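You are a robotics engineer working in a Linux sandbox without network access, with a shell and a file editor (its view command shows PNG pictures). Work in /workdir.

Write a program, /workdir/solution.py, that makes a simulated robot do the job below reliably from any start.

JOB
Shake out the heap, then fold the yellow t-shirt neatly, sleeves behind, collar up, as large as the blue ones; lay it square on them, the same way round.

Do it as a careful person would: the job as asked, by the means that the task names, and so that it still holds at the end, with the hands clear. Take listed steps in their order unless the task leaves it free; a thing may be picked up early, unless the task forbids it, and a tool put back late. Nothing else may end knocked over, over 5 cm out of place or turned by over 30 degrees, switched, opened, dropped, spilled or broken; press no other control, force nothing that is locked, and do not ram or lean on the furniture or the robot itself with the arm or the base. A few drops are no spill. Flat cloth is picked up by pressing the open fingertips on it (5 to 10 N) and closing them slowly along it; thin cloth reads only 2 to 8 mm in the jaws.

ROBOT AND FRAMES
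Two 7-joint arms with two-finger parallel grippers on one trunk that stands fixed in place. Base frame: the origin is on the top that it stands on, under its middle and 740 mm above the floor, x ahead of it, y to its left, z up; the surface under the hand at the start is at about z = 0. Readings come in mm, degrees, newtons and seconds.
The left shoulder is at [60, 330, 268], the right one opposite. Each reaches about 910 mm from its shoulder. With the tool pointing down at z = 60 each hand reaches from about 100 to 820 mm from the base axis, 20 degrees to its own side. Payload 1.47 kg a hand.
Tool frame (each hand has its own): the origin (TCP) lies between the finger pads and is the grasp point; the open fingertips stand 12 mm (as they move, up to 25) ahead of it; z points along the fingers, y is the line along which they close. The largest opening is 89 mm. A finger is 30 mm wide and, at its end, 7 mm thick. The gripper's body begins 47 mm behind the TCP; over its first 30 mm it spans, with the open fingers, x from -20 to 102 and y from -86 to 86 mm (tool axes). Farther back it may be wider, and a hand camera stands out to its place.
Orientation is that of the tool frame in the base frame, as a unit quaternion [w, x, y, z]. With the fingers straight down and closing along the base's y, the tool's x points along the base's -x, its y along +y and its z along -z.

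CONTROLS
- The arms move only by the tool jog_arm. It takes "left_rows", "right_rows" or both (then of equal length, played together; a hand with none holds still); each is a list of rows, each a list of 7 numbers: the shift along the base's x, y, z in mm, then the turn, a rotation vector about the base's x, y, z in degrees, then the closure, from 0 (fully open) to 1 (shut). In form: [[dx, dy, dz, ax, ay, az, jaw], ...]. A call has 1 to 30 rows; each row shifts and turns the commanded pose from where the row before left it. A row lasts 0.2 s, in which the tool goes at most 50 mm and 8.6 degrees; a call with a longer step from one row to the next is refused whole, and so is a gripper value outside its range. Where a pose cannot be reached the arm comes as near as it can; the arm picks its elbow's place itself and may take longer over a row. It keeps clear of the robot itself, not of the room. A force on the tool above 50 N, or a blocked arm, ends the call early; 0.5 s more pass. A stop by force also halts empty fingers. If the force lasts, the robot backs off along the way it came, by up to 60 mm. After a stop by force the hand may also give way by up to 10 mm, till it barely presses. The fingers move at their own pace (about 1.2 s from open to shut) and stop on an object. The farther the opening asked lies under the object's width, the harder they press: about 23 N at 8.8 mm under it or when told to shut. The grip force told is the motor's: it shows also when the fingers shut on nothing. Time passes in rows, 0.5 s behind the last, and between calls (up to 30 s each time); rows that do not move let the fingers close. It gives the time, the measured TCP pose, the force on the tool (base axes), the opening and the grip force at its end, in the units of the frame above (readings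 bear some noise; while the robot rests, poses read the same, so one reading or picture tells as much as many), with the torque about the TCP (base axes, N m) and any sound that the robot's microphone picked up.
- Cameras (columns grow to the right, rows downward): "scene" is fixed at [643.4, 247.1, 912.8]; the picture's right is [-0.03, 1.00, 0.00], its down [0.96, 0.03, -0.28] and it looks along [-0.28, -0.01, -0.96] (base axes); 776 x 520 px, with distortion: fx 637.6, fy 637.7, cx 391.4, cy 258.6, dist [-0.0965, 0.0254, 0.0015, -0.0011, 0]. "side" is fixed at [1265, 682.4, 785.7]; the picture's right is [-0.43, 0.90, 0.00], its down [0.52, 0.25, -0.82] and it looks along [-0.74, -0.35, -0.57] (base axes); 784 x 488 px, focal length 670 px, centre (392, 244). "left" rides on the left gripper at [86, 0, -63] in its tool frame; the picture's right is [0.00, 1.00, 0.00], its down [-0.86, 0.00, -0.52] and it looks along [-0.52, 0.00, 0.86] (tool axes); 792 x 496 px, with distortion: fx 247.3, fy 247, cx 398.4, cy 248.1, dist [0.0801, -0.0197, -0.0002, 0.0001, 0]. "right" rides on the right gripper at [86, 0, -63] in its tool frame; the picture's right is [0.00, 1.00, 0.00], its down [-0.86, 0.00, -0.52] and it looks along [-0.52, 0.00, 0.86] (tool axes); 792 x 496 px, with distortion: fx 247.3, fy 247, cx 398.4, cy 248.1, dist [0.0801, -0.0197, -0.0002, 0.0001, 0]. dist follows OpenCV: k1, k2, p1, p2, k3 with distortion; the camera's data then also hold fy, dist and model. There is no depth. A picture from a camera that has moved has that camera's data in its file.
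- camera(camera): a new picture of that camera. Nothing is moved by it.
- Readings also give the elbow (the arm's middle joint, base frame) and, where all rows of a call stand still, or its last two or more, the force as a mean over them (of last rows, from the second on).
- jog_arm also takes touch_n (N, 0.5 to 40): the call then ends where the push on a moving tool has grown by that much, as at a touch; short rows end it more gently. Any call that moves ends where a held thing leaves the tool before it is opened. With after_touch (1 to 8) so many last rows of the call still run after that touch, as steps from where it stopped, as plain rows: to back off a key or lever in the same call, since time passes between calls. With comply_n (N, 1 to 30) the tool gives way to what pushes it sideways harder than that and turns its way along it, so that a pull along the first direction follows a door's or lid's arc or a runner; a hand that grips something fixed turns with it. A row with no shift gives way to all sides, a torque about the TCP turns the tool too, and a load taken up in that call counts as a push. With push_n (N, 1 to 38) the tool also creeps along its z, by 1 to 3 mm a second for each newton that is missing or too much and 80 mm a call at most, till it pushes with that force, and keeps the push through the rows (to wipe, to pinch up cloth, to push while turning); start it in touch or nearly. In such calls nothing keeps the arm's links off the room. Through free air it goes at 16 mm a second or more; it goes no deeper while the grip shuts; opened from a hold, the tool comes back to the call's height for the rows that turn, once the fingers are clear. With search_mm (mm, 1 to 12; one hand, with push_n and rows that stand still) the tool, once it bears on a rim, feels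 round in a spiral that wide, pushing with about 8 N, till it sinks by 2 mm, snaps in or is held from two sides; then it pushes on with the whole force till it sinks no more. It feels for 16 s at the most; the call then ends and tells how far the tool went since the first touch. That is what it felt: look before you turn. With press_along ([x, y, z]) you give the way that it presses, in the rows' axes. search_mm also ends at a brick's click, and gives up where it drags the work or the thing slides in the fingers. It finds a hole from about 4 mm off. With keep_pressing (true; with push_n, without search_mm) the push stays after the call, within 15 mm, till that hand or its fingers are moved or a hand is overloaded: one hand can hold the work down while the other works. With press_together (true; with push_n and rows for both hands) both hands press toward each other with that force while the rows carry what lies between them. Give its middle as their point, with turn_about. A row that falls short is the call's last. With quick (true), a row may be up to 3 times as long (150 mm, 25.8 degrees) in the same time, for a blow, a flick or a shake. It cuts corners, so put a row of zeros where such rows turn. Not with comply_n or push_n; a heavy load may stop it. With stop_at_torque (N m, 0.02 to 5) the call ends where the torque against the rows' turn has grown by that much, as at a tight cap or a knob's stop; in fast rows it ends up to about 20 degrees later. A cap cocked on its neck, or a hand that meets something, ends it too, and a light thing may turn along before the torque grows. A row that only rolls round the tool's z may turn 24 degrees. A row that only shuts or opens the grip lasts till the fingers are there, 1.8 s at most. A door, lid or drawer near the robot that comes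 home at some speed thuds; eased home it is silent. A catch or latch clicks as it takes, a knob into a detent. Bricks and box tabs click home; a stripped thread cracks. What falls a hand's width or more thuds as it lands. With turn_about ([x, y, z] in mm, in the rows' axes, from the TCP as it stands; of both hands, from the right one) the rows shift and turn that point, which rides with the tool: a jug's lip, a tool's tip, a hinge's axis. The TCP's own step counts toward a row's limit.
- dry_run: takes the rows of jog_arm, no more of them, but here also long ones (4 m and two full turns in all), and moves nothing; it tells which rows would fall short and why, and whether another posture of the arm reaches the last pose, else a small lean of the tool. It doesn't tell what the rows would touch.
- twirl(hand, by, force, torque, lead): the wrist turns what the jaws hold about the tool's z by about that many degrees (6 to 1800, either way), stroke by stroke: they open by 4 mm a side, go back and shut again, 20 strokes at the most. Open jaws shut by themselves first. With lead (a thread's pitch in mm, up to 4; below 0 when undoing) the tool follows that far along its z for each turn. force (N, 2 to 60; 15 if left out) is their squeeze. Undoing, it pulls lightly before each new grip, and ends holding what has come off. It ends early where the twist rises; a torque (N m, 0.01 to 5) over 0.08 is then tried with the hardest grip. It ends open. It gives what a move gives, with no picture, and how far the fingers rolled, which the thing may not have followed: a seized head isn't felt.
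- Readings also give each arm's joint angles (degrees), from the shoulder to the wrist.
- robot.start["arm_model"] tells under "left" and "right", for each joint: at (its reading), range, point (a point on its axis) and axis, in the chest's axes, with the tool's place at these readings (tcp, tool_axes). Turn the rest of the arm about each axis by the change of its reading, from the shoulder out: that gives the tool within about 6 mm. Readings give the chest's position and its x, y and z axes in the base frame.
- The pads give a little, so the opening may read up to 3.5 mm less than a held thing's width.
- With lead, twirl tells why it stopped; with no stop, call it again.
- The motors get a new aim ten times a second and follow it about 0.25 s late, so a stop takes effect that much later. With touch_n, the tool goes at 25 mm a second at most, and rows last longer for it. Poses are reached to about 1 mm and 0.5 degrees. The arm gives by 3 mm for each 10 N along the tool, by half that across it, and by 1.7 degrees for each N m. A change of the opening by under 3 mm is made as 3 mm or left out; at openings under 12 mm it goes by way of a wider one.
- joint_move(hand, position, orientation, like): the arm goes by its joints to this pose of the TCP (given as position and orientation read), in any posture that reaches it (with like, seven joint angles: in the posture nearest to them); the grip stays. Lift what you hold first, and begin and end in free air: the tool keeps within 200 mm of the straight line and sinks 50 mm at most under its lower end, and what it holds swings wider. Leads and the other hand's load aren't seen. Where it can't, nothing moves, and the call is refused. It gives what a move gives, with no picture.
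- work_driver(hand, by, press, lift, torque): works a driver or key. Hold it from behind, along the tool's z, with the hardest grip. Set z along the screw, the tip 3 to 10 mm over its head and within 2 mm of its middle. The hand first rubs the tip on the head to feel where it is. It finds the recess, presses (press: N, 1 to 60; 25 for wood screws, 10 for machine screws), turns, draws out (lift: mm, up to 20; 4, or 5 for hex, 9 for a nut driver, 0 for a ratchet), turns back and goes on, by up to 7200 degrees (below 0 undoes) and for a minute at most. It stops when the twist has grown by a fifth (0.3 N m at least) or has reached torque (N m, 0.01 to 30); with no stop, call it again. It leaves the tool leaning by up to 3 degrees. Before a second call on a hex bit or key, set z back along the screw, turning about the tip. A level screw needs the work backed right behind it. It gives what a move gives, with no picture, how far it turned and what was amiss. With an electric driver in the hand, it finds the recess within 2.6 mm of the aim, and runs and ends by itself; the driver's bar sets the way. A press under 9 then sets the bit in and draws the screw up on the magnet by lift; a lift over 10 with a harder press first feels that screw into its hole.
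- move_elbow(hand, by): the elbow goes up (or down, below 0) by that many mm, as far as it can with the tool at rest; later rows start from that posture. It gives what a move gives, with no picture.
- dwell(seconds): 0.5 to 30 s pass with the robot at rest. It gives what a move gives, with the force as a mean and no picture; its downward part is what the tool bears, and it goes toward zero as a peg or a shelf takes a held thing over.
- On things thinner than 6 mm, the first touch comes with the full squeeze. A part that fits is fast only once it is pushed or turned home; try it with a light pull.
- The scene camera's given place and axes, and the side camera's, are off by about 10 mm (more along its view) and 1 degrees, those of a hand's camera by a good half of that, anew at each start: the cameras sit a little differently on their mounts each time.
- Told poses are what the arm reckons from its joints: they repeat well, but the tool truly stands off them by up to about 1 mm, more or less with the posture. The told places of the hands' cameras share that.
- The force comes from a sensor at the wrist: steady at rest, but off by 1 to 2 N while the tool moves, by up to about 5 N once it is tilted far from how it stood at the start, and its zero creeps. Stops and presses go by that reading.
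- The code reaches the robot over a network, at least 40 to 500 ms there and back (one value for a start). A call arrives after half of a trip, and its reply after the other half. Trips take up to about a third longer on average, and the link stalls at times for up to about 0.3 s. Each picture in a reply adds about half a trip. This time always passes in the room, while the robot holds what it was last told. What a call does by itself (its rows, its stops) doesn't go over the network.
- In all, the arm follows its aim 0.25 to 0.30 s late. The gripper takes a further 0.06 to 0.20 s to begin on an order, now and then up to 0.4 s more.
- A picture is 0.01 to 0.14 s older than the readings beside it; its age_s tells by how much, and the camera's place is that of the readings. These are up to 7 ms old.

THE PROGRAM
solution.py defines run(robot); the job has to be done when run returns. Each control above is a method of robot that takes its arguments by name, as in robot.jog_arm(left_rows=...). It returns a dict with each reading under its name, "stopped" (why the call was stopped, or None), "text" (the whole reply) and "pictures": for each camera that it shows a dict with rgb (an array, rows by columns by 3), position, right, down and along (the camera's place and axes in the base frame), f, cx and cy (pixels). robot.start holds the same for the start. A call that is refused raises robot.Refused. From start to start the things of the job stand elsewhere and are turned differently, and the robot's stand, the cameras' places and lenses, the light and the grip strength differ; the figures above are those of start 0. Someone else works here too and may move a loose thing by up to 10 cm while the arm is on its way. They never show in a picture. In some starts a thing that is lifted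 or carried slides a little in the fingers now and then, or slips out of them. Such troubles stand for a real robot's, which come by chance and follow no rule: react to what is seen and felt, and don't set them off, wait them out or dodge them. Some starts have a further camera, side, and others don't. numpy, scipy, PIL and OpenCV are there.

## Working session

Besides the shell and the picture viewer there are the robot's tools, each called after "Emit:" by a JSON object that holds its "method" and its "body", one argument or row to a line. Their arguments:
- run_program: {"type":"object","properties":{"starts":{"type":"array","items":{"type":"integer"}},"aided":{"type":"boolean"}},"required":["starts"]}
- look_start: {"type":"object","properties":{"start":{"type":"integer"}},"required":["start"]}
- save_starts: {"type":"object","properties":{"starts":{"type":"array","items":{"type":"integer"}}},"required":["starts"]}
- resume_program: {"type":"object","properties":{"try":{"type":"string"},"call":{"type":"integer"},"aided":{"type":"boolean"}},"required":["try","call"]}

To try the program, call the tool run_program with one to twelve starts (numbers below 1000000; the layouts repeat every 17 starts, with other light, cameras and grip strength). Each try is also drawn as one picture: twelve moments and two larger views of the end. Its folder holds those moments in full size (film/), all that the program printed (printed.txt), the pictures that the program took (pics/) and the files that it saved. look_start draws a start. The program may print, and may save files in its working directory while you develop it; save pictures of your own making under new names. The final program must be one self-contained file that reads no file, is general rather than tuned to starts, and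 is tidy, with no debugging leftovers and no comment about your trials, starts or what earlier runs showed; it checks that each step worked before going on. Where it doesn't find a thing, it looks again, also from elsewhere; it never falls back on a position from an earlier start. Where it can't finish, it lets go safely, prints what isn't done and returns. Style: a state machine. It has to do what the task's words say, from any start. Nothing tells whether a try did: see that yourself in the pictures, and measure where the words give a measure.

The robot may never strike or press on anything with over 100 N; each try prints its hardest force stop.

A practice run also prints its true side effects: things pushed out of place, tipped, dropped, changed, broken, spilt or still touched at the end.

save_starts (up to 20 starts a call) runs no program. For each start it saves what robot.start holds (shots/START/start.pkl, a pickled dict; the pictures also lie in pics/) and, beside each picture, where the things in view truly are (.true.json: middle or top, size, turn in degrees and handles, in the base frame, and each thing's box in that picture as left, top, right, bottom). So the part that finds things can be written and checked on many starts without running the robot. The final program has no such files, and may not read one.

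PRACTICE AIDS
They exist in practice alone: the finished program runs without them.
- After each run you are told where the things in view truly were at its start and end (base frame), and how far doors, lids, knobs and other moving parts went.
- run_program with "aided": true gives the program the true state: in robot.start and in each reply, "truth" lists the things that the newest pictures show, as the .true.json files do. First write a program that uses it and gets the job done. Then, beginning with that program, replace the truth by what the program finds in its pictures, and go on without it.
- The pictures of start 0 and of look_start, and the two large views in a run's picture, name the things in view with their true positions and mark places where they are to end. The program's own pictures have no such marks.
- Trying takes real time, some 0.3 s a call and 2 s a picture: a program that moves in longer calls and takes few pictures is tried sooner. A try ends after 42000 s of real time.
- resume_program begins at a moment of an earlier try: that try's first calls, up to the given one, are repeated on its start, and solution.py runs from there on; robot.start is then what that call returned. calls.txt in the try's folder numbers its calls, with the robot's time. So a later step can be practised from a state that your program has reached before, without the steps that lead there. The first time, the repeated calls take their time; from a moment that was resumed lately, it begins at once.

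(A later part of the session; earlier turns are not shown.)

```bash
cd /workdir; cat src/c_body.py src/d_sight.py
```

```text
# ---------------------------------------------------------------- the controls

WIDEST = 89.0


def fingertip(opening):
    """How far the fingertips stand ahead of the TCP at this opening."""
    return np.sqrt(55.0 ** 2 - (opening / 2 - 8.2) ** 2) - 29.7


class Body:
    """The robot's controls with its newest readings."""

    def __init__(self, robot):
        self.robot, self.now = robot, robot.start
        chest = np.array(robot.start["chest position"], float)
        self.arms = {hand: Arm(robot.start["arm_model"][hand], chest, hand == "left") for hand in HANDS}
        self.opening = {hand: WIDEST for hand in HANDS}

    def call(self, control, **arguments):
        self.now = getattr(self.robot, control)(**arguments)
        return self.now

    def look(self, camera):
        return View(self.robot.camera(camera=camera)["pictures"][camera])

    def pose(self, hand):
        w, x, y, z = self.now[hand + "_orientation"]
        return np.array(self.now[hand + "_position"], float), Rotation.from_quat([x, y, z, w]).as_matrix()

    def posture(self, hand):
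        return np.radians(self.now[hand + "_joint angles"])

    def spheres(self, hand):
        return self.arms[hand].spheres(self.posture(hand)[None])[0]

    def width(self, hand):
        return self.now[hand + "_width"]

    def swing(self, hand, goal, splits=3):
        """Go straight by the joints to a posture, in pieces that keep the tool near a straight line."""
        start = self.posture(hand)
        if np.abs(goal - start).max() < 0.02:
            return
        steps = np.linspace(0, 1, 13)[:, None]
        path, frames = self.arms[hand].pose(start + steps * (goal - start))
        direct = (segment_distance(path, path[0], path[-1]).max() < 150
                  and path[:, 2].min() > min(path[0, 2], path[-1, 2]) - 35)
        if direct or not splits:
            x, y, z, w = Rotation.from_matrix(frames[-1]).as_quat()
            try:
                reply = self.call("joint_move", hand=hand, position=path[-1].tolist(),
                                  orientation=[float(w), float(x), float(y), float(z)],
                                  like=np.degrees(goal).tolist())
            except self.robot.Refused as refusal:
                if not splits:
                    raise Trouble(f"the {hand} arm may not go there: {refusal}")
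            else:
                if reply["stopped"]:
                    raise Trouble(f"the {hand} arm was stopped: {reply['stopped']}")
                return
        self.swing(hand, (start + goal) / 2, splits - 1)
        self.swing(hand, goal, splits - 1)


class Rows:
    """Rows for one hand or both, built from poses and then played."""

    def __init__(self, body, hands):
        self.body = body
        self.poses = {hand: body.pose(hand) for hand in hands}
        self.opening = {hand: body.opening[hand] for hand in hands}
        self.rows = {hand: [] for hand in hands}

    def to(self, poses, speed=240.0, opening=None, least=1):
        """Go to the poses at a speed in mm/s, the jaws going evenly to an opening."""
        shifts = {hand: poses[hand][0] - self.poses[hand][0] for hand in poses}
        turns = {hand: np.degrees(turn_between(self.poses[hand][1], poses[hand][1])) for hand in poses}
        count = max(least, *(int(np.ceil(max(norm(shifts[hand]) * 5 / speed, norm(turns[hand]) / max(8.2, speed / 30))))
                             for hand in poses))
        for hand in poses:
            goal = self.opening[hand] if opening is None else opening
            for gap in np.linspace(self.opening[hand], goal, count + 1)[1:]:
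                self.rows[hand].append(np.r_[shifts[hand] / count, turns[hand] / count, 1 - gap / WIDEST])
            self.poses[hand], self.opening[hand] = poses[hand], goal
        return self

    def by(self, shift, speed=240.0, opening=None, least=1):
        return self.to({hand: (p + shift, frame) for hand, (p, frame) in self.poses.items()}, speed, opening, least)

    def rest(self, count):
        return self.by(np.zeros(3), least=count)

    def play(self, **options):
        rows = {hand: np.array(rows) for hand, rows in self.rows.items()}
        for first in range(0, len(next(iter(rows.values()))), 30):
            part = {hand: rows[hand][first:first + 30] for hand in rows}
            if any(norm(r[:, :3]).max() > 49.9 or norm(r[:, 3:6]).max() > 8.5 for r in part.values()):
                options["quick"] = True
            reply = self.body.call("jog_arm", **{hand + "_rows": part[hand].tolist() for hand in part}, **options)
            for hand in part:
                reached = part[hand][-1, 6] == part[hand][0, 6] or not reply["stopped"]
                self.body.opening[hand] = (1 - part[hand][-1, 6]) * WIDEST if reached else self.body.width(hand)
            if reply["stopped"] and "touch_n" not in options:
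                raise Trouble(f"the move was stopped: {reply['stopped']}")
            if reply["stopped"]:
                return


# ---------------------------------------------------------------- seeing

CAMERA_PLACE = np.array([86.0, 0.0, -63.0])
CAMERA_AXES = np.array([[0, 1, 0], [-0.857, 0, -0.515], [-0.515, 0, 0.857]])
FINGER_SPHERES = np.array([(0, side * y, z, r) for side in (-1, 1)
                           for y, z, r in ((49, 3, 15), (50, -14, 17), (54, -32, 21), (72, -48, 24))]
                          + [(0, 0, -85, 44)], float)
POLE_SPHERES = np.array([(*(np.array(a) + t * np.subtract(b, a)), radius + 8) for a, b, radius in POLE
                         for t in np.linspace(0, 1, int(norm(np.subtract(b, a)) / radius) + 2)])


def tints(rgb, blur=0.8):
    """Warmth (yellow against blue), redness (red against green) and brightness of each pixel."""
    smooth = cv2.GaussianBlur(rgb.astype(np.float32), (0, 0), blur) + 3
    red, green, blue = np.moveaxis(np.log(smooth), -1, 0)
    return (red + green) / 2 - blue, red - green, smooth.mean(2)


def yellowness(rgb):
    """Above 0 on the yellow shirt."""
    warmth, redness, brightness = tints(rgb)
    least = 0.54 - 0.14 * np.clip((35 - brightness) / 20, 0, 1)
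    return np.minimum(warmth - least, np.minimum(redness + 0.05, 0.3 + 0.2 * warmth - redness) * 3)


def blueness(rgb):
    """Above 0 on the blue shirts."""
    warmth, redness, _ = tints(rgb, 1.2)
    return np.minimum(-0.09 - warmth, -0.1 - redness)


def grey_warmth(warmth, redness, brightness):
    """The warmth of grey things in a picture: the colder of its two peaks, grey and wood."""
    usable = (brightness > 45) & (brightness < 235) & (redness > -0.2)
    counts, edges = np.histogram(warmth[usable], bins=120, range=(-0.4, 0.8))
    counts, levels = np.sqrt(ndi.gaussian_filter1d(counts.astype(float), 2.5)), (edges[1:] + edges[:-1]) / 2
    wood = ndi.maximum_filter1d(np.r_[counts[27:], np.zeros(27)], 11)
    score = (counts + 0.05 * counts.max()) * (wood + 0.25 * counts.max()) * np.exp(-((levels - 0.04) / 0.3) ** 2)
    return levels[score.argmax()]


def find_room(views, bases):
    """Fit the table's outline to the wood in the views; the walls are where no veined floor shows beyond it."""
    step = 6
    line = np.arange(-1410, 1411, step)
    cells = np.stack([*np.meshgrid(line, line, indexing="ij"), np.zeros((len(line),) * 2)], -1)
    wood, plain, veins = np.zeros((3,) + cells.shape[:2], np.float32)
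    for view in views:
        warmth, redness, brightness = tints(view.rgb, 1.2)
        warmth = warmth - grey_warmth(warmth, redness, brightness)
        telling = (brightness > 35) & (warmth > -0.2) & (warmth < 0.8) & (redness > -0.25)
        votes = np.where(telling, np.where(warmth > 0.135, 1, -1), 0).astype(np.float32)
        shade = np.log(view.rgb.mean(2, dtype=np.float32) + 5)
        grain = np.abs(cv2.GaussianBlur(shade, (0, 0), 1.5) - cv2.GaussianBlur(shade, (0, 0), 4))
        grain = cv2.medianBlur(np.clip(grain * 3000, 0, 255).astype(np.uint8), 31).astype(np.float32)
        pixels = view.project(cells)
        votes = cv2.remap(votes, pixels, None, cv2.INTER_NEAREST) * (norm(cells - view.position) < 3 * view.position[2])
        wood += votes > 0
        plain += votes < 0
        veins += (votes < 0) * cv2.remap(grain, pixels, None, cv2.INTER_NEAREST)
    score = np.where(wood > 0, 1, np.where(plain > 0, -0.6, 0)).astype(np.float32)
    fits = []
    for angle in np.arange(180.0):
        turned = cv2.warpAffine(score, cv2.getRotationMatrix2D((len(line) // 2,) * 2, -angle, 1), score.shape)
        inside = cv2.boxFilter(turned, -1, (int(TABLE_DEPTH / step), int(TABLE_LENGTH / step)),
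                               normalize=False, borderType=cv2.BORDER_CONSTANT)
        for base in bases:
            inside[np.abs(line - base @ heading(angle)) > TABLE_LENGTH / 2 - 30] = -1e8
            inside[:, np.abs(line - base @ heading(angle + 90)) > TABLE_DEPTH / 2 - 30] = -1e8
        i, j = np.unravel_index(inside.argmax(), inside.shape)
        fits.append((inside[i, j], angle, line[i], line[j]))
    _, angle, middle_u, middle_v = max(fits)
    u, v = cells @ heading(angle) - middle_u, cells @ heading(angle + 90) - middle_v
    known = (plain > 0) & (wood == 0)

    def floor_share(beyond, beside):
        strip = known & (beyond > 30) & (beyond < 300) & beside
        return (veins[strip] > 25 * plain[strip]).sum() / (50 + strip.sum())

    side = np.sign(sum(s * (floor_share(s * u - TABLE_LENGTH / 2, np.abs(v) < 300)
                            - floor_share(s * v - TABLE_DEPTH / 2, np.abs(u) < TABLE_LENGTH / 2)) for s in (1, -1))) or 1
    return Room(angle - 180 * (side < 0), side * middle_u + TABLE_LENGTH / 2, side * middle_v + TABLE_DEPTH / 2)


def unhidden(eye, points, spheres):
    """Whether each point can be seen from the eye past the spheres (x, y, z, radius). Eyes may be many."""
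    rays = points - eye[..., None, :]
    length = norm(rays)[..., None]
    centres = spheres[..., :3] - eye[..., None, :]
    along = rays @ np.swapaxes(centres, -1, -2) / length
    nearest = np.clip(along, 0, length)
    squares = (centres ** 2).sum(-1)[..., None, :] - 2 * along * nearest + nearest ** 2
    return (squares > spheres[..., None, :, 3] ** 2).all(-1)


def with_radii(centres, radii):
    return np.concatenate([centres, np.broadcast_to(radii[:, None], centres.shape[:-1] + (1,))], -1)


def own_blinds(centres, position, frame):
    """The spheres of an arm that can stand before its own hand camera."""
    fingers = position[..., None, :] + FINGER_SPHERES[:, :3] @ np.swapaxes(frame, -1, -2)
    return np.concatenate([with_radii(centres[..., :WRIST, :], RADII[:WRIST] + 10),
                           with_radii(fingers, FINGER_SPHERES[:, 3])], -2)


class Chart:
    """A level square as seen from above, put together from views, the most trusted first."""

    def __init__(self, centre, half, views, room, height=4.0, step=2.0):
        self.step, self.height = step, height
        self.origin = at_height(centre, height) - [half, half, 0]
        line = np.arange(int(2 * half / step) // 5 * 5) * step
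        self.cells = self.origin + np.stack([*np.meshgrid(line, line), np.zeros((len(line),) * 2)], -1)
        self.source = np.full(self.cells.shape[:2], -1)
        self.layers = []
        coarse = self.cells[2::5, 2::5]
        for index, view in enumerate(views):
            pixels = view.project(self.cells)
            clear = unhidden(view.position, coarse.reshape(-1, 3), view.blinds).reshape(coarse.shape[:2])
            if view.position[2] > SHELF_HEIGHT:
                for level in (SHELF_HEIGHT, min(SHELF_HEIGHT + 200, view.position[2])):
                    crossing = coarse + (view.position - coarse) * level / view.position[2]
                    clear &= crossing @ room.axes[1] < room.wall - SHELF_DEPTH - 15
            seen = np.kron(clear, np.ones((5, 5), bool))
            seen &= ((pixels > 2) & (pixels < np.array(view.rgb.shape[1::-1]) - 3)).all(-1)
            self.source[seen & (self.source < 0)] = index
            self.layers.append((view, pixels, seen))

    def each(self, measure):
        """A measure of the pictures on the chart, view by view, with what each view sees."""
        return [(cv2.remap(measure(view.rgb), pixels, None, cv2.INTER_LINEAR), seen)
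                for view, pixels, seen in self.layers]

    def merged(self, measure, unknown=-1):
        layers = self.each(measure)
        merged = np.full_like(layers[0][0], unknown)
        for index, (values, _) in enumerate(layers):
            merged[self.source == index] = values[self.source == index]
        return merged

    def index(self, points):
        return (np.asarray(points)[..., :2] - self.origin[:2]) / self.step

    def place(self, indices):
        indices = np.asarray(indices, float)
        return self.origin + np.concatenate([indices * self.step, 0 * indices[..., :1]], -1)

    def at(self, values, points):
        column, row = np.moveaxis(self.index(points), -1, 0)
        return ndi.map_coordinates(values, [np.ravel(row), np.ravel(column)], order=1, mode="nearest").reshape(row.shape)


def largest_patch(mask):
    labels, count = ndi.label(ndi.binary_opening(mask, iterations=1))
    if not count:
        return np.zeros_like(mask)
    return ndi.binary_fill_holes(labels == np.bincount(labels.ravel())[1:].argmax() + 1)


class Pile:
    """The blue shirts: middle, the direction of their collars, width and length, height."""

    def __init__(self, centre, up, size, height):
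        self.centre, self.up, self.size, self.height = at_height(centre, 0), up, np.array(size, float), height
        self.side = np.cross(up, UP)

    def outside(self, points):
        d = np.abs(np.stack([(points - self.centre) @ self.side, (points - self.centre) @ self.up], -1)) - self.size / 2
        return norm(np.maximum(d, 0)) + np.minimum(d.max(-1), 0)


class Outline:
    """The yellow shirt's outline on a chart."""

    def __init__(self, chart, mask):
        self.chart, self.mask = chart, mask
        self.area = mask.sum() * chart.step ** 2
        self.depth = (ndi.distance_transform_edt(mask) - ndi.distance_transform_edt(~mask)) * chart.step
        self.points = chart.cells[::4, ::4][mask[::4, ::4]]
        self.centre = self.points.mean(0)
        contour = max(cv2.findContours(mask.astype(np.uint8), cv2.RETR_EXTERNAL, cv2.CHAIN_APPROX_NONE)[0], key=len)
        self.rim = chart.place(contour[:, 0])

    def inside(self, points):
        """How far inside the outline the points lie."""
        return self.chart.at(self.depth, points)

    def inward(self, point, radius=55):
        """The direction in which the cloth lies from a point of the rim."""
        return unit(self.points[norm(self.points - at_height(point, self.chart.height)) < radius].mean(0)
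                    - at_height(point, self.chart.height))
```

```bash
cd /workdir; cat src/e_moves.py solution.py
```

```text
# ---------------------------------------------------------------- handling the cloth

PINCH_OPENING, PINCH_FORCE = 42.0, 7.0
HOVER, LOW = 130.0, 34.0


class Reach:
    """A coarse table of how hard it is for a hand to be at a place, with its best lean."""
    LEVELS = np.array([25, 160, 300, 440, 580, 720])
    LINE = np.arange(-950, 951, 50.0)

    def __init__(self, planner, hand):
        arm = planner.arms[hand]
        self.base = arm.base
        cells = np.stack(np.meshgrid(self.LINE, self.LINE, self.LEVELS, indexing="ij"), -1)
        near = (norm(cells[..., :2]) < 960) & (planner.room.on_table(cells + arm.base) > -330)
        away = cells[near]
        costs = []
        for extra in (0, 25, -25):
            radius, z = norm(away[:, :2]), away[:, 2]
            lean = np.maximum(np.clip((z - 200) * 0.22, 0, 75) * np.clip((radius - 220) / 250, 0, 1),
                              np.clip((np.hypot(radius, 0.5 * z) - 660) * 0.27, 0, 70)) + extra
            lean = np.where(z < 100, np.clip(lean, -30, 30), np.minimum(lean, 90))
            q, miss = arm.postures(away + arm.base, tool_down(bearing(away), lean, bearing(away)), planner.rng, 0)
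            costs.append(planner.strain(hand, q, miss, planner.columns[other(hand)])
                         + (lean / np.where(z < 100, 25, 70)) ** 2)
        self.costs = np.full(near.shape, 40.0)
        self.costs[near] = np.minimum(np.min(costs, 0), 40)

    def cost(self, points):
        x, y, z = np.moveaxis(points - self.base, -1, 0)
        index = [(x - self.LINE[0]) / 50, (y - self.LINE[0]) / 50, np.interp(z, self.LEVELS, range(len(self.LEVELS)))]
        return ndi.map_coordinates(self.costs, np.reshape(index, (3, -1)), order=1, mode="nearest").reshape(x.shape)


class Grip:
    """Where to pinch: a point, the bearing along which the jaws close, and by how much that may differ."""

    def __init__(self, point, closing, play=25.0, height=6.0, opening=PINCH_OPENING):
        self.point, self.closing, self.play = at_height(point, height), float(closing), play
        self.opening = opening

    def keys(self, yaw):
        tcp = self.point + UP * (fingertip(self.opening) + 3)
        return [Key(tcp + UP * (HOVER - 30), yaw, 12, 35, self.play + 10), Key(tcp, yaw, 0, 30, self.play)]


class Handler:
    """Looks at the cloth, pinches it, carries it and lets it go."""

    def __init__(self, body, room):
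        self.body, self.room = body, room
        self.planner = Planner(body.arms, room)
        self.rng = self.planner.rng
        self.reach = {hand: Reach(self.planner, hand) for hand in HANDS}

    # ---- going about with empty hands

    def travel(self, goals, floor=HOVER):
        """Bring empty hands to these postures, one after the other; where they block each other, one steps aside."""
        body, planner = self.body, self.planner

        def orders():
            yield list(goals.items())
            yield list(goals.items())[::-1]
            for hand in HANDS * 2:
                busy = np.linspace(body.posture(other(hand)), goals[other(hand)], 5)
                refuge = self.aside(hand, busy, False)
                if refuge is not None:
                    yield [(hand, refuge), (other(hand), goals[other(hand)]), (hand, goals[hand])]

        for order in orders():
            stands = {hand: body.posture(hand) for hand in HANDS}
            routes = []
            for hand, goal in order:
                others = body.arms[other(hand)].spheres(stands[other(hand)][None])[0]
                clear = planner.clearance(hand, goal[None], others)[0] > 8
                route = planner.route(hand, stands[hand], goal, others, floor) if clear else None
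                if route is None:
                    break
                routes.append((hand, route))
                stands[hand] = goal
            else:
                for hand, route in routes:
                    for posture in route:
                        body.swing(hand, posture)
                return
        raise Trouble("no free way for the arms")

    def aside(self, hand, postures, carrying=True):
        """A posture for an idle hand, clear of the other arm in these postures and of what hangs from it; or None."""
        arm, now = self.body.arms[hand], self.body.posture(hand)
        around = self.rng.uniform(-150, 150, 250)
        places = arm.base + heading(around) * self.rng.uniform(220, 500, (250, 1)) + UP * self.rng.uniform(190, 330, (250, 1))
        q, miss = arm.postures(places, tool_down(around + self.rng.uniform(-60, 60, 250)), self.rng, 0.3)
        q, miss = np.r_[now[None], q], np.r_[0, miss]
        busy = self.body.arms[other(hand)].spheres(np.r_[postures, (postures[1:] + postures[:-1]) / 2])[:, 4:]
        cloth = np.array([at_height(p, z) for p in busy[:, -1] for z in np.arange(0, p[2], 130)])
        centres = arm.spheres(q)[:, 4:]
        gap = sphere_gaps(centres, RADII[4:], busy.reshape(-1, 3), np.tile(RADII[4:], len(busy))).min(1)
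        brush = sphere_gaps(centres, RADII[4:], cloth, 0).min(1) if carrying else np.inf
        strain = self.planner.strain(hand, q, miss)
        cost = strain + (np.maximum(70 - gap, 0) / 20) ** 2 + (np.maximum(150 - brush, 0) / 50) ** 2 + self.effort(now, q)
        cost[0] -= 1
        best = cost.argmin()
        return q[best] if gap[best] > 20 and strain[best] < 10 else None

    @staticmethod
    def effort(start, goals):
        """How far the postures are from the start; swinging the whole arm round counts most, above all past the pole."""
        past_pole = (goals[..., 0] + 0.7 * goals[..., 2] > 1.85) != (start[0] + 0.7 * start[2] > 1.85)
        return 0.5 * np.abs(goals - start).max(-1) + 0.8 * (goals[..., 0] - start[0]) ** 2 + 4 * past_pole

    def lookout(self, hand, points, weights, others, watcher=None):
        """A posture in which the hand's camera sees the most of the points, from as steeply above as can be."""
        arm, count = self.body.arms[hand], 260
        middle = np.average(points, 0, weights + 1e-6)
        size = np.clip(norm(points - middle).max(), 170, 330)
        eyes = middle + self.rng.normal(size=(count, 3)) * [130, 130, 0]
        eyes += (arm.base - middle) * self.rng.uniform(0, 0.7, (count, 1)) ** 2
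        eyes[:, 2] = size * self.rng.uniform(1.15, 1.9, count).clip(260 / size, 600 / size)
        level = tool_down(bearing(eyes - arm.base) + self.rng.uniform(-130, 130, count))
        aim = unit(middle + self.rng.normal(size=(count, 3)) * [40, 40, 0] - eyes)
        pivot = np.cross(level @ unit([-0.33, 0, 0.94]), aim)
        frames = spin(unit(pivot) * np.arcsin(norm(pivot))[:, None]) @ level
        places = eyes - frames @ CAMERA_PLACE
        q, miss = arm.postures(places, frames, self.rng, 0.3)
        centres = arm.spheres(q)
        local = (points - eyes[:, None]) @ frames @ CAMERA_AXES.T
        seen = (np.abs(local[..., 0]) < 1.35 * local[..., 2]) & (np.abs(local[..., 1]) < 0.9 * local[..., 2])
        seen &= unhidden(eyes, points, own_blinds(centres, places, frames))
        seen &= unhidden(eyes, points, POLE_SPHERES if others is None else np.r_[POLE_SPHERES, with_radii(others, RADII + 12)])
        steep = unit(eyes[:, None] - points)[..., 2]
        cost = (self.planner.strain(hand, q, miss, others) + 0.5 * self.effort(self.body.posture(hand), q)
                + 12 * np.average(1 - seen * steep ** 1.5, 1, weights + 1e-6) + 30 * (places[:, 2] < 200))
        if watcher is not None:
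            eye, watched = watcher
            cost += 25 * (~unhidden(np.tile(eye, (count, 1)), watched, with_radii(centres, RADII + 20))).mean(1)
        best = cost.argmin()
        return cost[best], q[best], eyes[best], seen[best]

    def view(self, camera):
        """A new picture, with the spheres that may hide things in it."""
        view = self.body.look(camera)
        view.blinds = np.concatenate([POLE_SPHERES] + [
            own_blinds(self.body.spheres(hand), *self.body.pose(hand)) if hand == camera
            else with_radii(self.body.spheres(hand), RADII + 14) for hand in HANDS])
        return view

    def survey(self, points):
        """Views of the points from both hands and from the scene camera, the best first."""
        points = points[self.rng.permutation(len(points))[:90]]
        ones = np.ones(len(points))
        found = {hand: self.lookout(hand, points, ones, None) for hand in HANDS}
        first = min(HANDS, key=lambda hand: found[hand][0])
        _, posture, eye, seen = found[first]
        others = self.body.arms[first].spheres(posture[None])[0]
        second = self.lookout(other(first), points, ones + 5 * ~seen, others, (eye, points))[1]
        self.travel({other(first): second, first: posture})
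        return [self.view(camera) for camera in (first, other(first), "scene")]

    # ---- pinching and carrying

    def plan(self, keys):
        """Courses along the keys of one hand or both, or None."""
        for order in (list(keys), list(keys)[::-1]):
            courses, others = {}, self.planner.columns[other(order[0])]
            for hand in order:
                courses[hand] = self.planner.shape(hand, keys[hand], others=others)
                if not courses[hand].ok:
                    break
                others = self.body.arms[hand].spheres(courses[hand].postures)
            else:
                if len(courses) == 1:
                    courses[hand].idle = self.aside(other(hand), courses[hand].postures)
                if len(courses) == 2 or courses[hand].idle is not None:
                    return courses
            if len(courses) == 1:
                return None
        return None

    @staticmethod
    def poses(courses, index):
        return {hand: course.pose(index) for hand, course in courses.items()}

    def pinch(self, courses, opening=PINCH_OPENING):
        """Go to the courses' first key, come down to the second and pinch the cloth up."""
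        goals = {hand: course.postures[0] for hand, course in courses.items()}
        if len(courses) == 1:
            (hand, course), = courses.items()
            goals = {other(hand): course.idle, **goals}
        self.travel(goals)
        down = self.poses(courses, 1)
        near = {hand: (p + 35 * UP, frame) for hand, (p, frame) in down.items()}
        Rows(self.body, courses).to(near, 150, opening, 4).to(down, 90).play()
        (Rows(self.body, courses).rest(3).by(0.6 * UP, opening=0.0, least=6)
         .play(push_n=PINCH_FORCE, press_along=[0, 0, -1]))

    def holding(self, hands):
        return all(1.0 < self.body.width(hand) < 30 for hand in hands)

    def lay_options(self, grips, span, hang, footprint, sides=(1, -1), liking=None):
        """Keys for lifting the cloth by its grips, shaking it and laying it out by drawing it along, the best first.
        The footprint's points are given as (behind the grips, to the first grip's side)."""
        room = self.room
        u, v, angle = np.meshgrid(np.arange(room.end - TABLE_LENGTH, room.end, 35.0),
                                  np.arange(room.wall - TABLE_DEPTH, room.wall, 35.0), np.arange(0, 360, 15.0))
        ends = u.reshape(-1, 1) * room.axes[0] + v.reshape(-1, 1) * room.axes[1]
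        ahead = heading(angle.ravel())
        keep = (self.free(ends) > 20) & (self.free(ends - 0.8 * hang * ahead) > -40)
        ends, ahead = ends[keep], ahead[keep]
        offsets = [0.0] if len(grips) == 1 else [span / 2, -span / 2]
        options = []
        for side in sides[:len(grips)]:
            across = side * np.cross(UP, ahead)
            spread = ends[:, None] - footprint[:, :1] * ahead[:, None] + footprint[:, 1:] * across[:, None]
            room_cost = (np.maximum(30 - self.free(spread), 0) ** 2).mean(1) / 60
            starts = ends - (hang + 40) * ahead
            for offset in offsets:
                room_cost += np.maximum(70 - self.free(starts + offset * across, False), 0) ** 2 / 600
            if liking is not None:
                room_cost += liking(ends, ahead, across)
            for hands in [(hand, other(hand))[:len(grips)] for hand in HANDS]:
                cost = room_cost + sum(self.reach[hand].cost(grip.point + 25 * UP) for hand, grip in zip(hands, grips))
                for share in (1.0, 0.75):
                    top = share * (hang + 50)
                    path = np.stack([starts + t * (ends - starts) + UP * (top + t * (LOW - top))
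                                     for t in (0, 0.3, 0.65, 1)], 1)
                    total = cost + 4 * (share < 1)
                    for hand, offset in zip(hands, offsets):
                        total = total + self.reach[hand].cost(path + offset * across[:, None]).max(1)
                    if len(grips) == 2:
                        leftward = across * (1 if hands[0] == "left" else -1)
                        total += (np.maximum(np.abs(bearing(leftward * [1, 1, 0]) % 360 - 90), 45) - 45) ** 2 / 900
                    for i in np.argsort(total)[:60]:
                        options.append((total[i], hands, path[i], ahead[i], across[i]))
        tried = []
        for cost, hands, path, ahead, across in sorted(options, key=lambda option: option[0]):
            if cost > 45:
                return
            if any(h == hands and norm(p - path).max() < 80 and a @ across > 0 for h, p, a in tried):
                continue
            tried.append((hands, path, across))
            yield cost, self.lay_keys(dict(zip(hands, grips)), dict(zip(hands, offsets)), path, ahead, across), ahead

    def lay_keys(self, grips, offsets, path, ahead, across):
        hands = list(grips)
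        middle = np.mean([grip.point for grip in grips.values()], 0)
        turn = 0.0
        if len(hands) == 2:
            first = grips[hands[0]].point - grips[hands[1]].point
            flip = 1 if hands[0] == "left" else -1
            turn = wrap(bearing(flip * across) - 90) - wrap(bearing(flip * first) - 90)
        keys = {}
        for hand in hands:
            grip, base = grips[hand], self.body.arms[hand].base
            end = path[-1] + offsets[hand] * across
            outward = bearing(grip.point - base)
            last_outward = outward + wrap(bearing(end - base) - outward)
            yaw = outward + wrap(2 * (grip.closing + 90 - outward)) / 2
            if len(hands) == 2:
                last_yaw = yaw + turn + wrap(2 * (bearing(across) - yaw - turn)) / 2
            else:
                last_yaw = last_outward + wrap(2 * (bearing(across) - last_outward)) / 2
            if abs((yaw - outward + last_yaw - last_outward) / 2) > 95:
                half = 180 * np.sign(yaw - outward + last_yaw - last_outward)
                yaw, last_yaw = yaw - half, last_yaw - half
            swing = 35 if len(hands) == 2 else 70
            rise = []
            for t, z in ((0.1, 0.3), (0.55, 0.8)):
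                arm = spin(np.radians(t * turn) * UP) @ (grip.point - middle)
                arm = unit(arm) * (norm(arm) + t * t * (abs(offsets[hand]) - norm(arm)))
                place = at_height(middle + t * (path[0] - middle) + arm, z * path[0, 2])
                rise.append(Key(place, yaw + t * (last_yaw - yaw), 80 * z, 70 * z, swing + 15))
            down = [Key(p + offsets[hand] * across, last_yaw, roll, pitch, swing)
                    for p, roll, pitch in zip(path, (85, 75, 55, 35), (65, 55, 45, 35))]
            keys[hand] = grip.keys(yaw) + rise + down + [Key(at_height(end + 25 * ahead, HOVER), last_yaw, 40, 40, swing)]
        return keys

    def free(self, points, edges=True):
        """How far the points lie from all that the cloth should not lie on."""
        gaps = [self.room.from_walls(points), self.room.pile.outside(points),
                segment_distance(points * [1, 1, 0], (10, 0, 0), (-60, 0, 0)) - 55]
        gaps += [norm((points - arm.base)[..., :2]) - 70 for arm in self.body.arms.values()]
        return np.minimum.reduce(gaps + [self.room.on_table(points) + 15] * edges)

    def let_go(self, courses, opening=50.0):
        """Open where the hands are and leave by the courses' last key."""
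        (Rows(self.body, courses).by(1.5 * UP, opening=opening, least=3).by(1.0 * UP, least=2)
         .to(self.poses(courses, -1), 200).by(20 * UP, opening=WIDEST, least=2).play())
import sys; sys.path.insert(0,'/workdir/dev')
from aid import *
import traceback
NAMES=['H1','H2','S1','S2']
def layout(robot):
    return min(range(34),key=lambda i:np.abs(np.array(start(i)['left_position'])-robot.start['left_position']).max())
class Exp:
    def __init__(s,robot,variant):
        s.robot=robot; s.body=Body(robot); s.k=0; s.variant=variant
        views=[View(p) for k,p in robot.start['pictures'].items() if k!='side']
        s.room=find_room(views,[a.base for a in s.body.arms.values()]); s.room.pile=true_pile(robot.start['truth'])
        print('room',bearing(s.room.axes[0]),s.room.end,s.room.wall)
        s.h=Handler(s.body,s.room)
    def see(s,points):
        views=s.h.survey(points); t=s.robot.yellow; s.k+=1
        chart=Chart(points.mean(0),500,views,s.room); mask=largest_patch((chart.merged(yellowness)>0)&(s.room.on_table(chart.cells)>-80))
        s.o=Outline(chart,mask); s.c=dict(zip(NAMES,np.array(t['own_corners'],float))); s.c['N']=np.array(t['neck'],float)
        print('SEE',s.k,'area %.0f'%s.o.area,'open',t['lies_open'],'top',t['top_z'],{k:(v.tolist(),round(float(s.o.inside(v)))) for k,v in s.c.items()},flush=True)
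        print('   dists',{a+b:round(float(norm(s.c[a]-s.c[b]))) for i,a in enumerate(s.c) for b in list(s.c)[i+1:]})
        cv2.imwrite(f'chart{s.k}.jpg',chart_picture(chart,s.o,s.c.items()))
    def grip(s,tip,play=25):
        d=s.o.inward(tip); return Grip(tip+d*(34 if s.o.inside(tip)<12 else 22),bearing(d),play)
    def lay(s,*a):
        if time.time()-s.robot.t0>2900: raise TimeoutError
        try: s.lay_(*a)
        except Trouble as e:
            print('TROUBLE',e,s.body.now['text'][:300])
            if str(e).startswith('no '): raise Trouble('no plan')
            Rows(s.body,HANDS).by(2*UP,opening=89,least=5).by(80*UP*(min(s.body.pose(h)[0][2] for h in HANDS)<120)).play()
            s.see(np.array(s.robot.yellow['centre'])*[1,1,0]+heading(np.arange(0,360,15.))*250); s.ahead=heading(0.)
    def lay_(s,grips,span,hang,wide,style):
        foot=np.array([(b,a) for b in np.linspace(-20,hang,7) for a in np.linspace(-wide/2,wide/2,5)])
        for n,(cost,keys,ahead) in enumerate(s.h.lay_options(grips,span,hang,foot)):
            courses=s.h.plan(keys); print('  option',n,'%.1f'%cost,list(keys),bool(courses))
            if courses or n>14: break
        if not courses: raise Trouble('no plan')
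        for h,c in courses.items(): print('  ',h,c.positions.round().tolist(),'strain %.1f'%c.strain)
        if len(courses)==2:
            mid=sum(c.positions for c in courses.values())/2
            for c in courses.values(): c.positions[3:]-=unit(c.positions-mid)[3:]*35
        s.h.pinch(courses); P=lambda i:s.h.poses(courses,i)
        rows=Rows(s.body,courses).by(25*UP,130).to(P(2),300).to(P(3),420).to(P(4),420)
        if len(courses)==2:
            rows.play(); rows=Rows(s.body,courses); mid=sum(p for p,_ in rows.poses.values())/2
            rows.to({h:(p+unit(p-mid)*65,R) for h,(p,R) in rows.poses.items()},25).play(touch_n=4); print(s.body.now['text'][:400])
            for h,c in courses.items(): c.positions[4:]+=s.body.pose(h)[0]-c.positions[4]-unit(c.positions[4]-mid)*6
            print('SPAN',norm(s.body.pose('left')[0]-s.body.pose('right')[0]))
            rows=Rows(s.body,courses).to(P(4))
        if style=='swing':
            for _ in range(2): rows.to(P(4.45),550).to(P(4),550)
        elif style=='wide':
            for _ in range(2): rows.to(P(4.8),450).to(P(4),450)
        elif style=='jerk':
            for _ in range(2): rows.to(P(3.2),740).to(P(4),740)
        rows.rest(2).play()
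        t=s.robot.yellow; print('HANG',{k:v for k,v in zip(NAMES+['N'],t['own_corners']+[t['neck']])},t['lies_open'])
        s.body.look('side')
        Rows(s.body,courses).to(P(5),350).to(P(6),350).to(P(7),300).play()
        s.h.let_go(courses)
        end=np.mean([c.positions[-2] for c in courses.values()],0)*[1,1,0]; s.ahead=ahead
        s.robot.dwell(seconds=1); s.robot.dwell(seconds=1)
        s.see(end-foot[:,:1]*ahead+foot[:,1:]*np.cross(UP,ahead))
    def pair(s,a,b,style):
        D={'H1H2':(330,480,520),'S1S2':(510,430,520),'H1S2':(560,360,560),'H2S1':(560,360,560),'H1S1':(370,480,480),'H2S2':(370,480,480)}[a+b]
        print('PAIR',a,b); s.lay([s.grip(s.c[a],40),s.grip(s.c[b],40)],*D,style)
    def go(s):
        c=np.array(s.robot.yellow['centre'])*[1,1,0]; first,style,pref=s.variant
        s.see(c+heading(np.arange(0,360,15.))*150)
        if first=='tip': tip=s.o.rim[(norm(s.o.rim-s.o.centre)).argmax()]
        else: tip=s.c[first]
        s.lay([s.grip(tip)],0,450,200,style)
        tip=s.o.rim[(s.o.rim@s.ahead).argmin()]
        s.lay([s.grip(tip)],0,580,240,style)
        for k in range(2):
            def cost(p): return sum(max(float(s.o.inside(s.c[x]))-10,0) for x in(p[:2],p[2:]))+max(170-norm(s.c[p[:2]]-s.c[p[2:]]),0)
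            P={p:cost(p)+(0 if p[0]+p[2]==pref[k] or (pref[k]=='D' and p in('H1S2','H2S1')) else 25) for p in('H1H2','S1S2','H1S2','H2S1','H1S1','H2S2')}
            print(P)
            for p in sorted(P,key=P.get)[:3]:
                try: s.pair(p[:2],p[2:],style); break
                except Trouble as e:
                    print('TROUBLE',e)
                    if str(e)!='no plan': raise
VARIANTS={2:('tip','swing',['HH','SS']),9:('S1','wide',['SS','HH']),5:('tip','jerk',['D','HH']),1:('tip','wide',['HH','HH']),6:('N','jerk',['D','SS']),3:('S1','swing',['HH','HH'])}
def run(robot):
    i=layout(robot); print('start',i); robot=Logged(robot)
    try: Exp(robot,VARIANTS[i]).go()
    except Exception: traceback.print_exc(file=sys.stdout)
```

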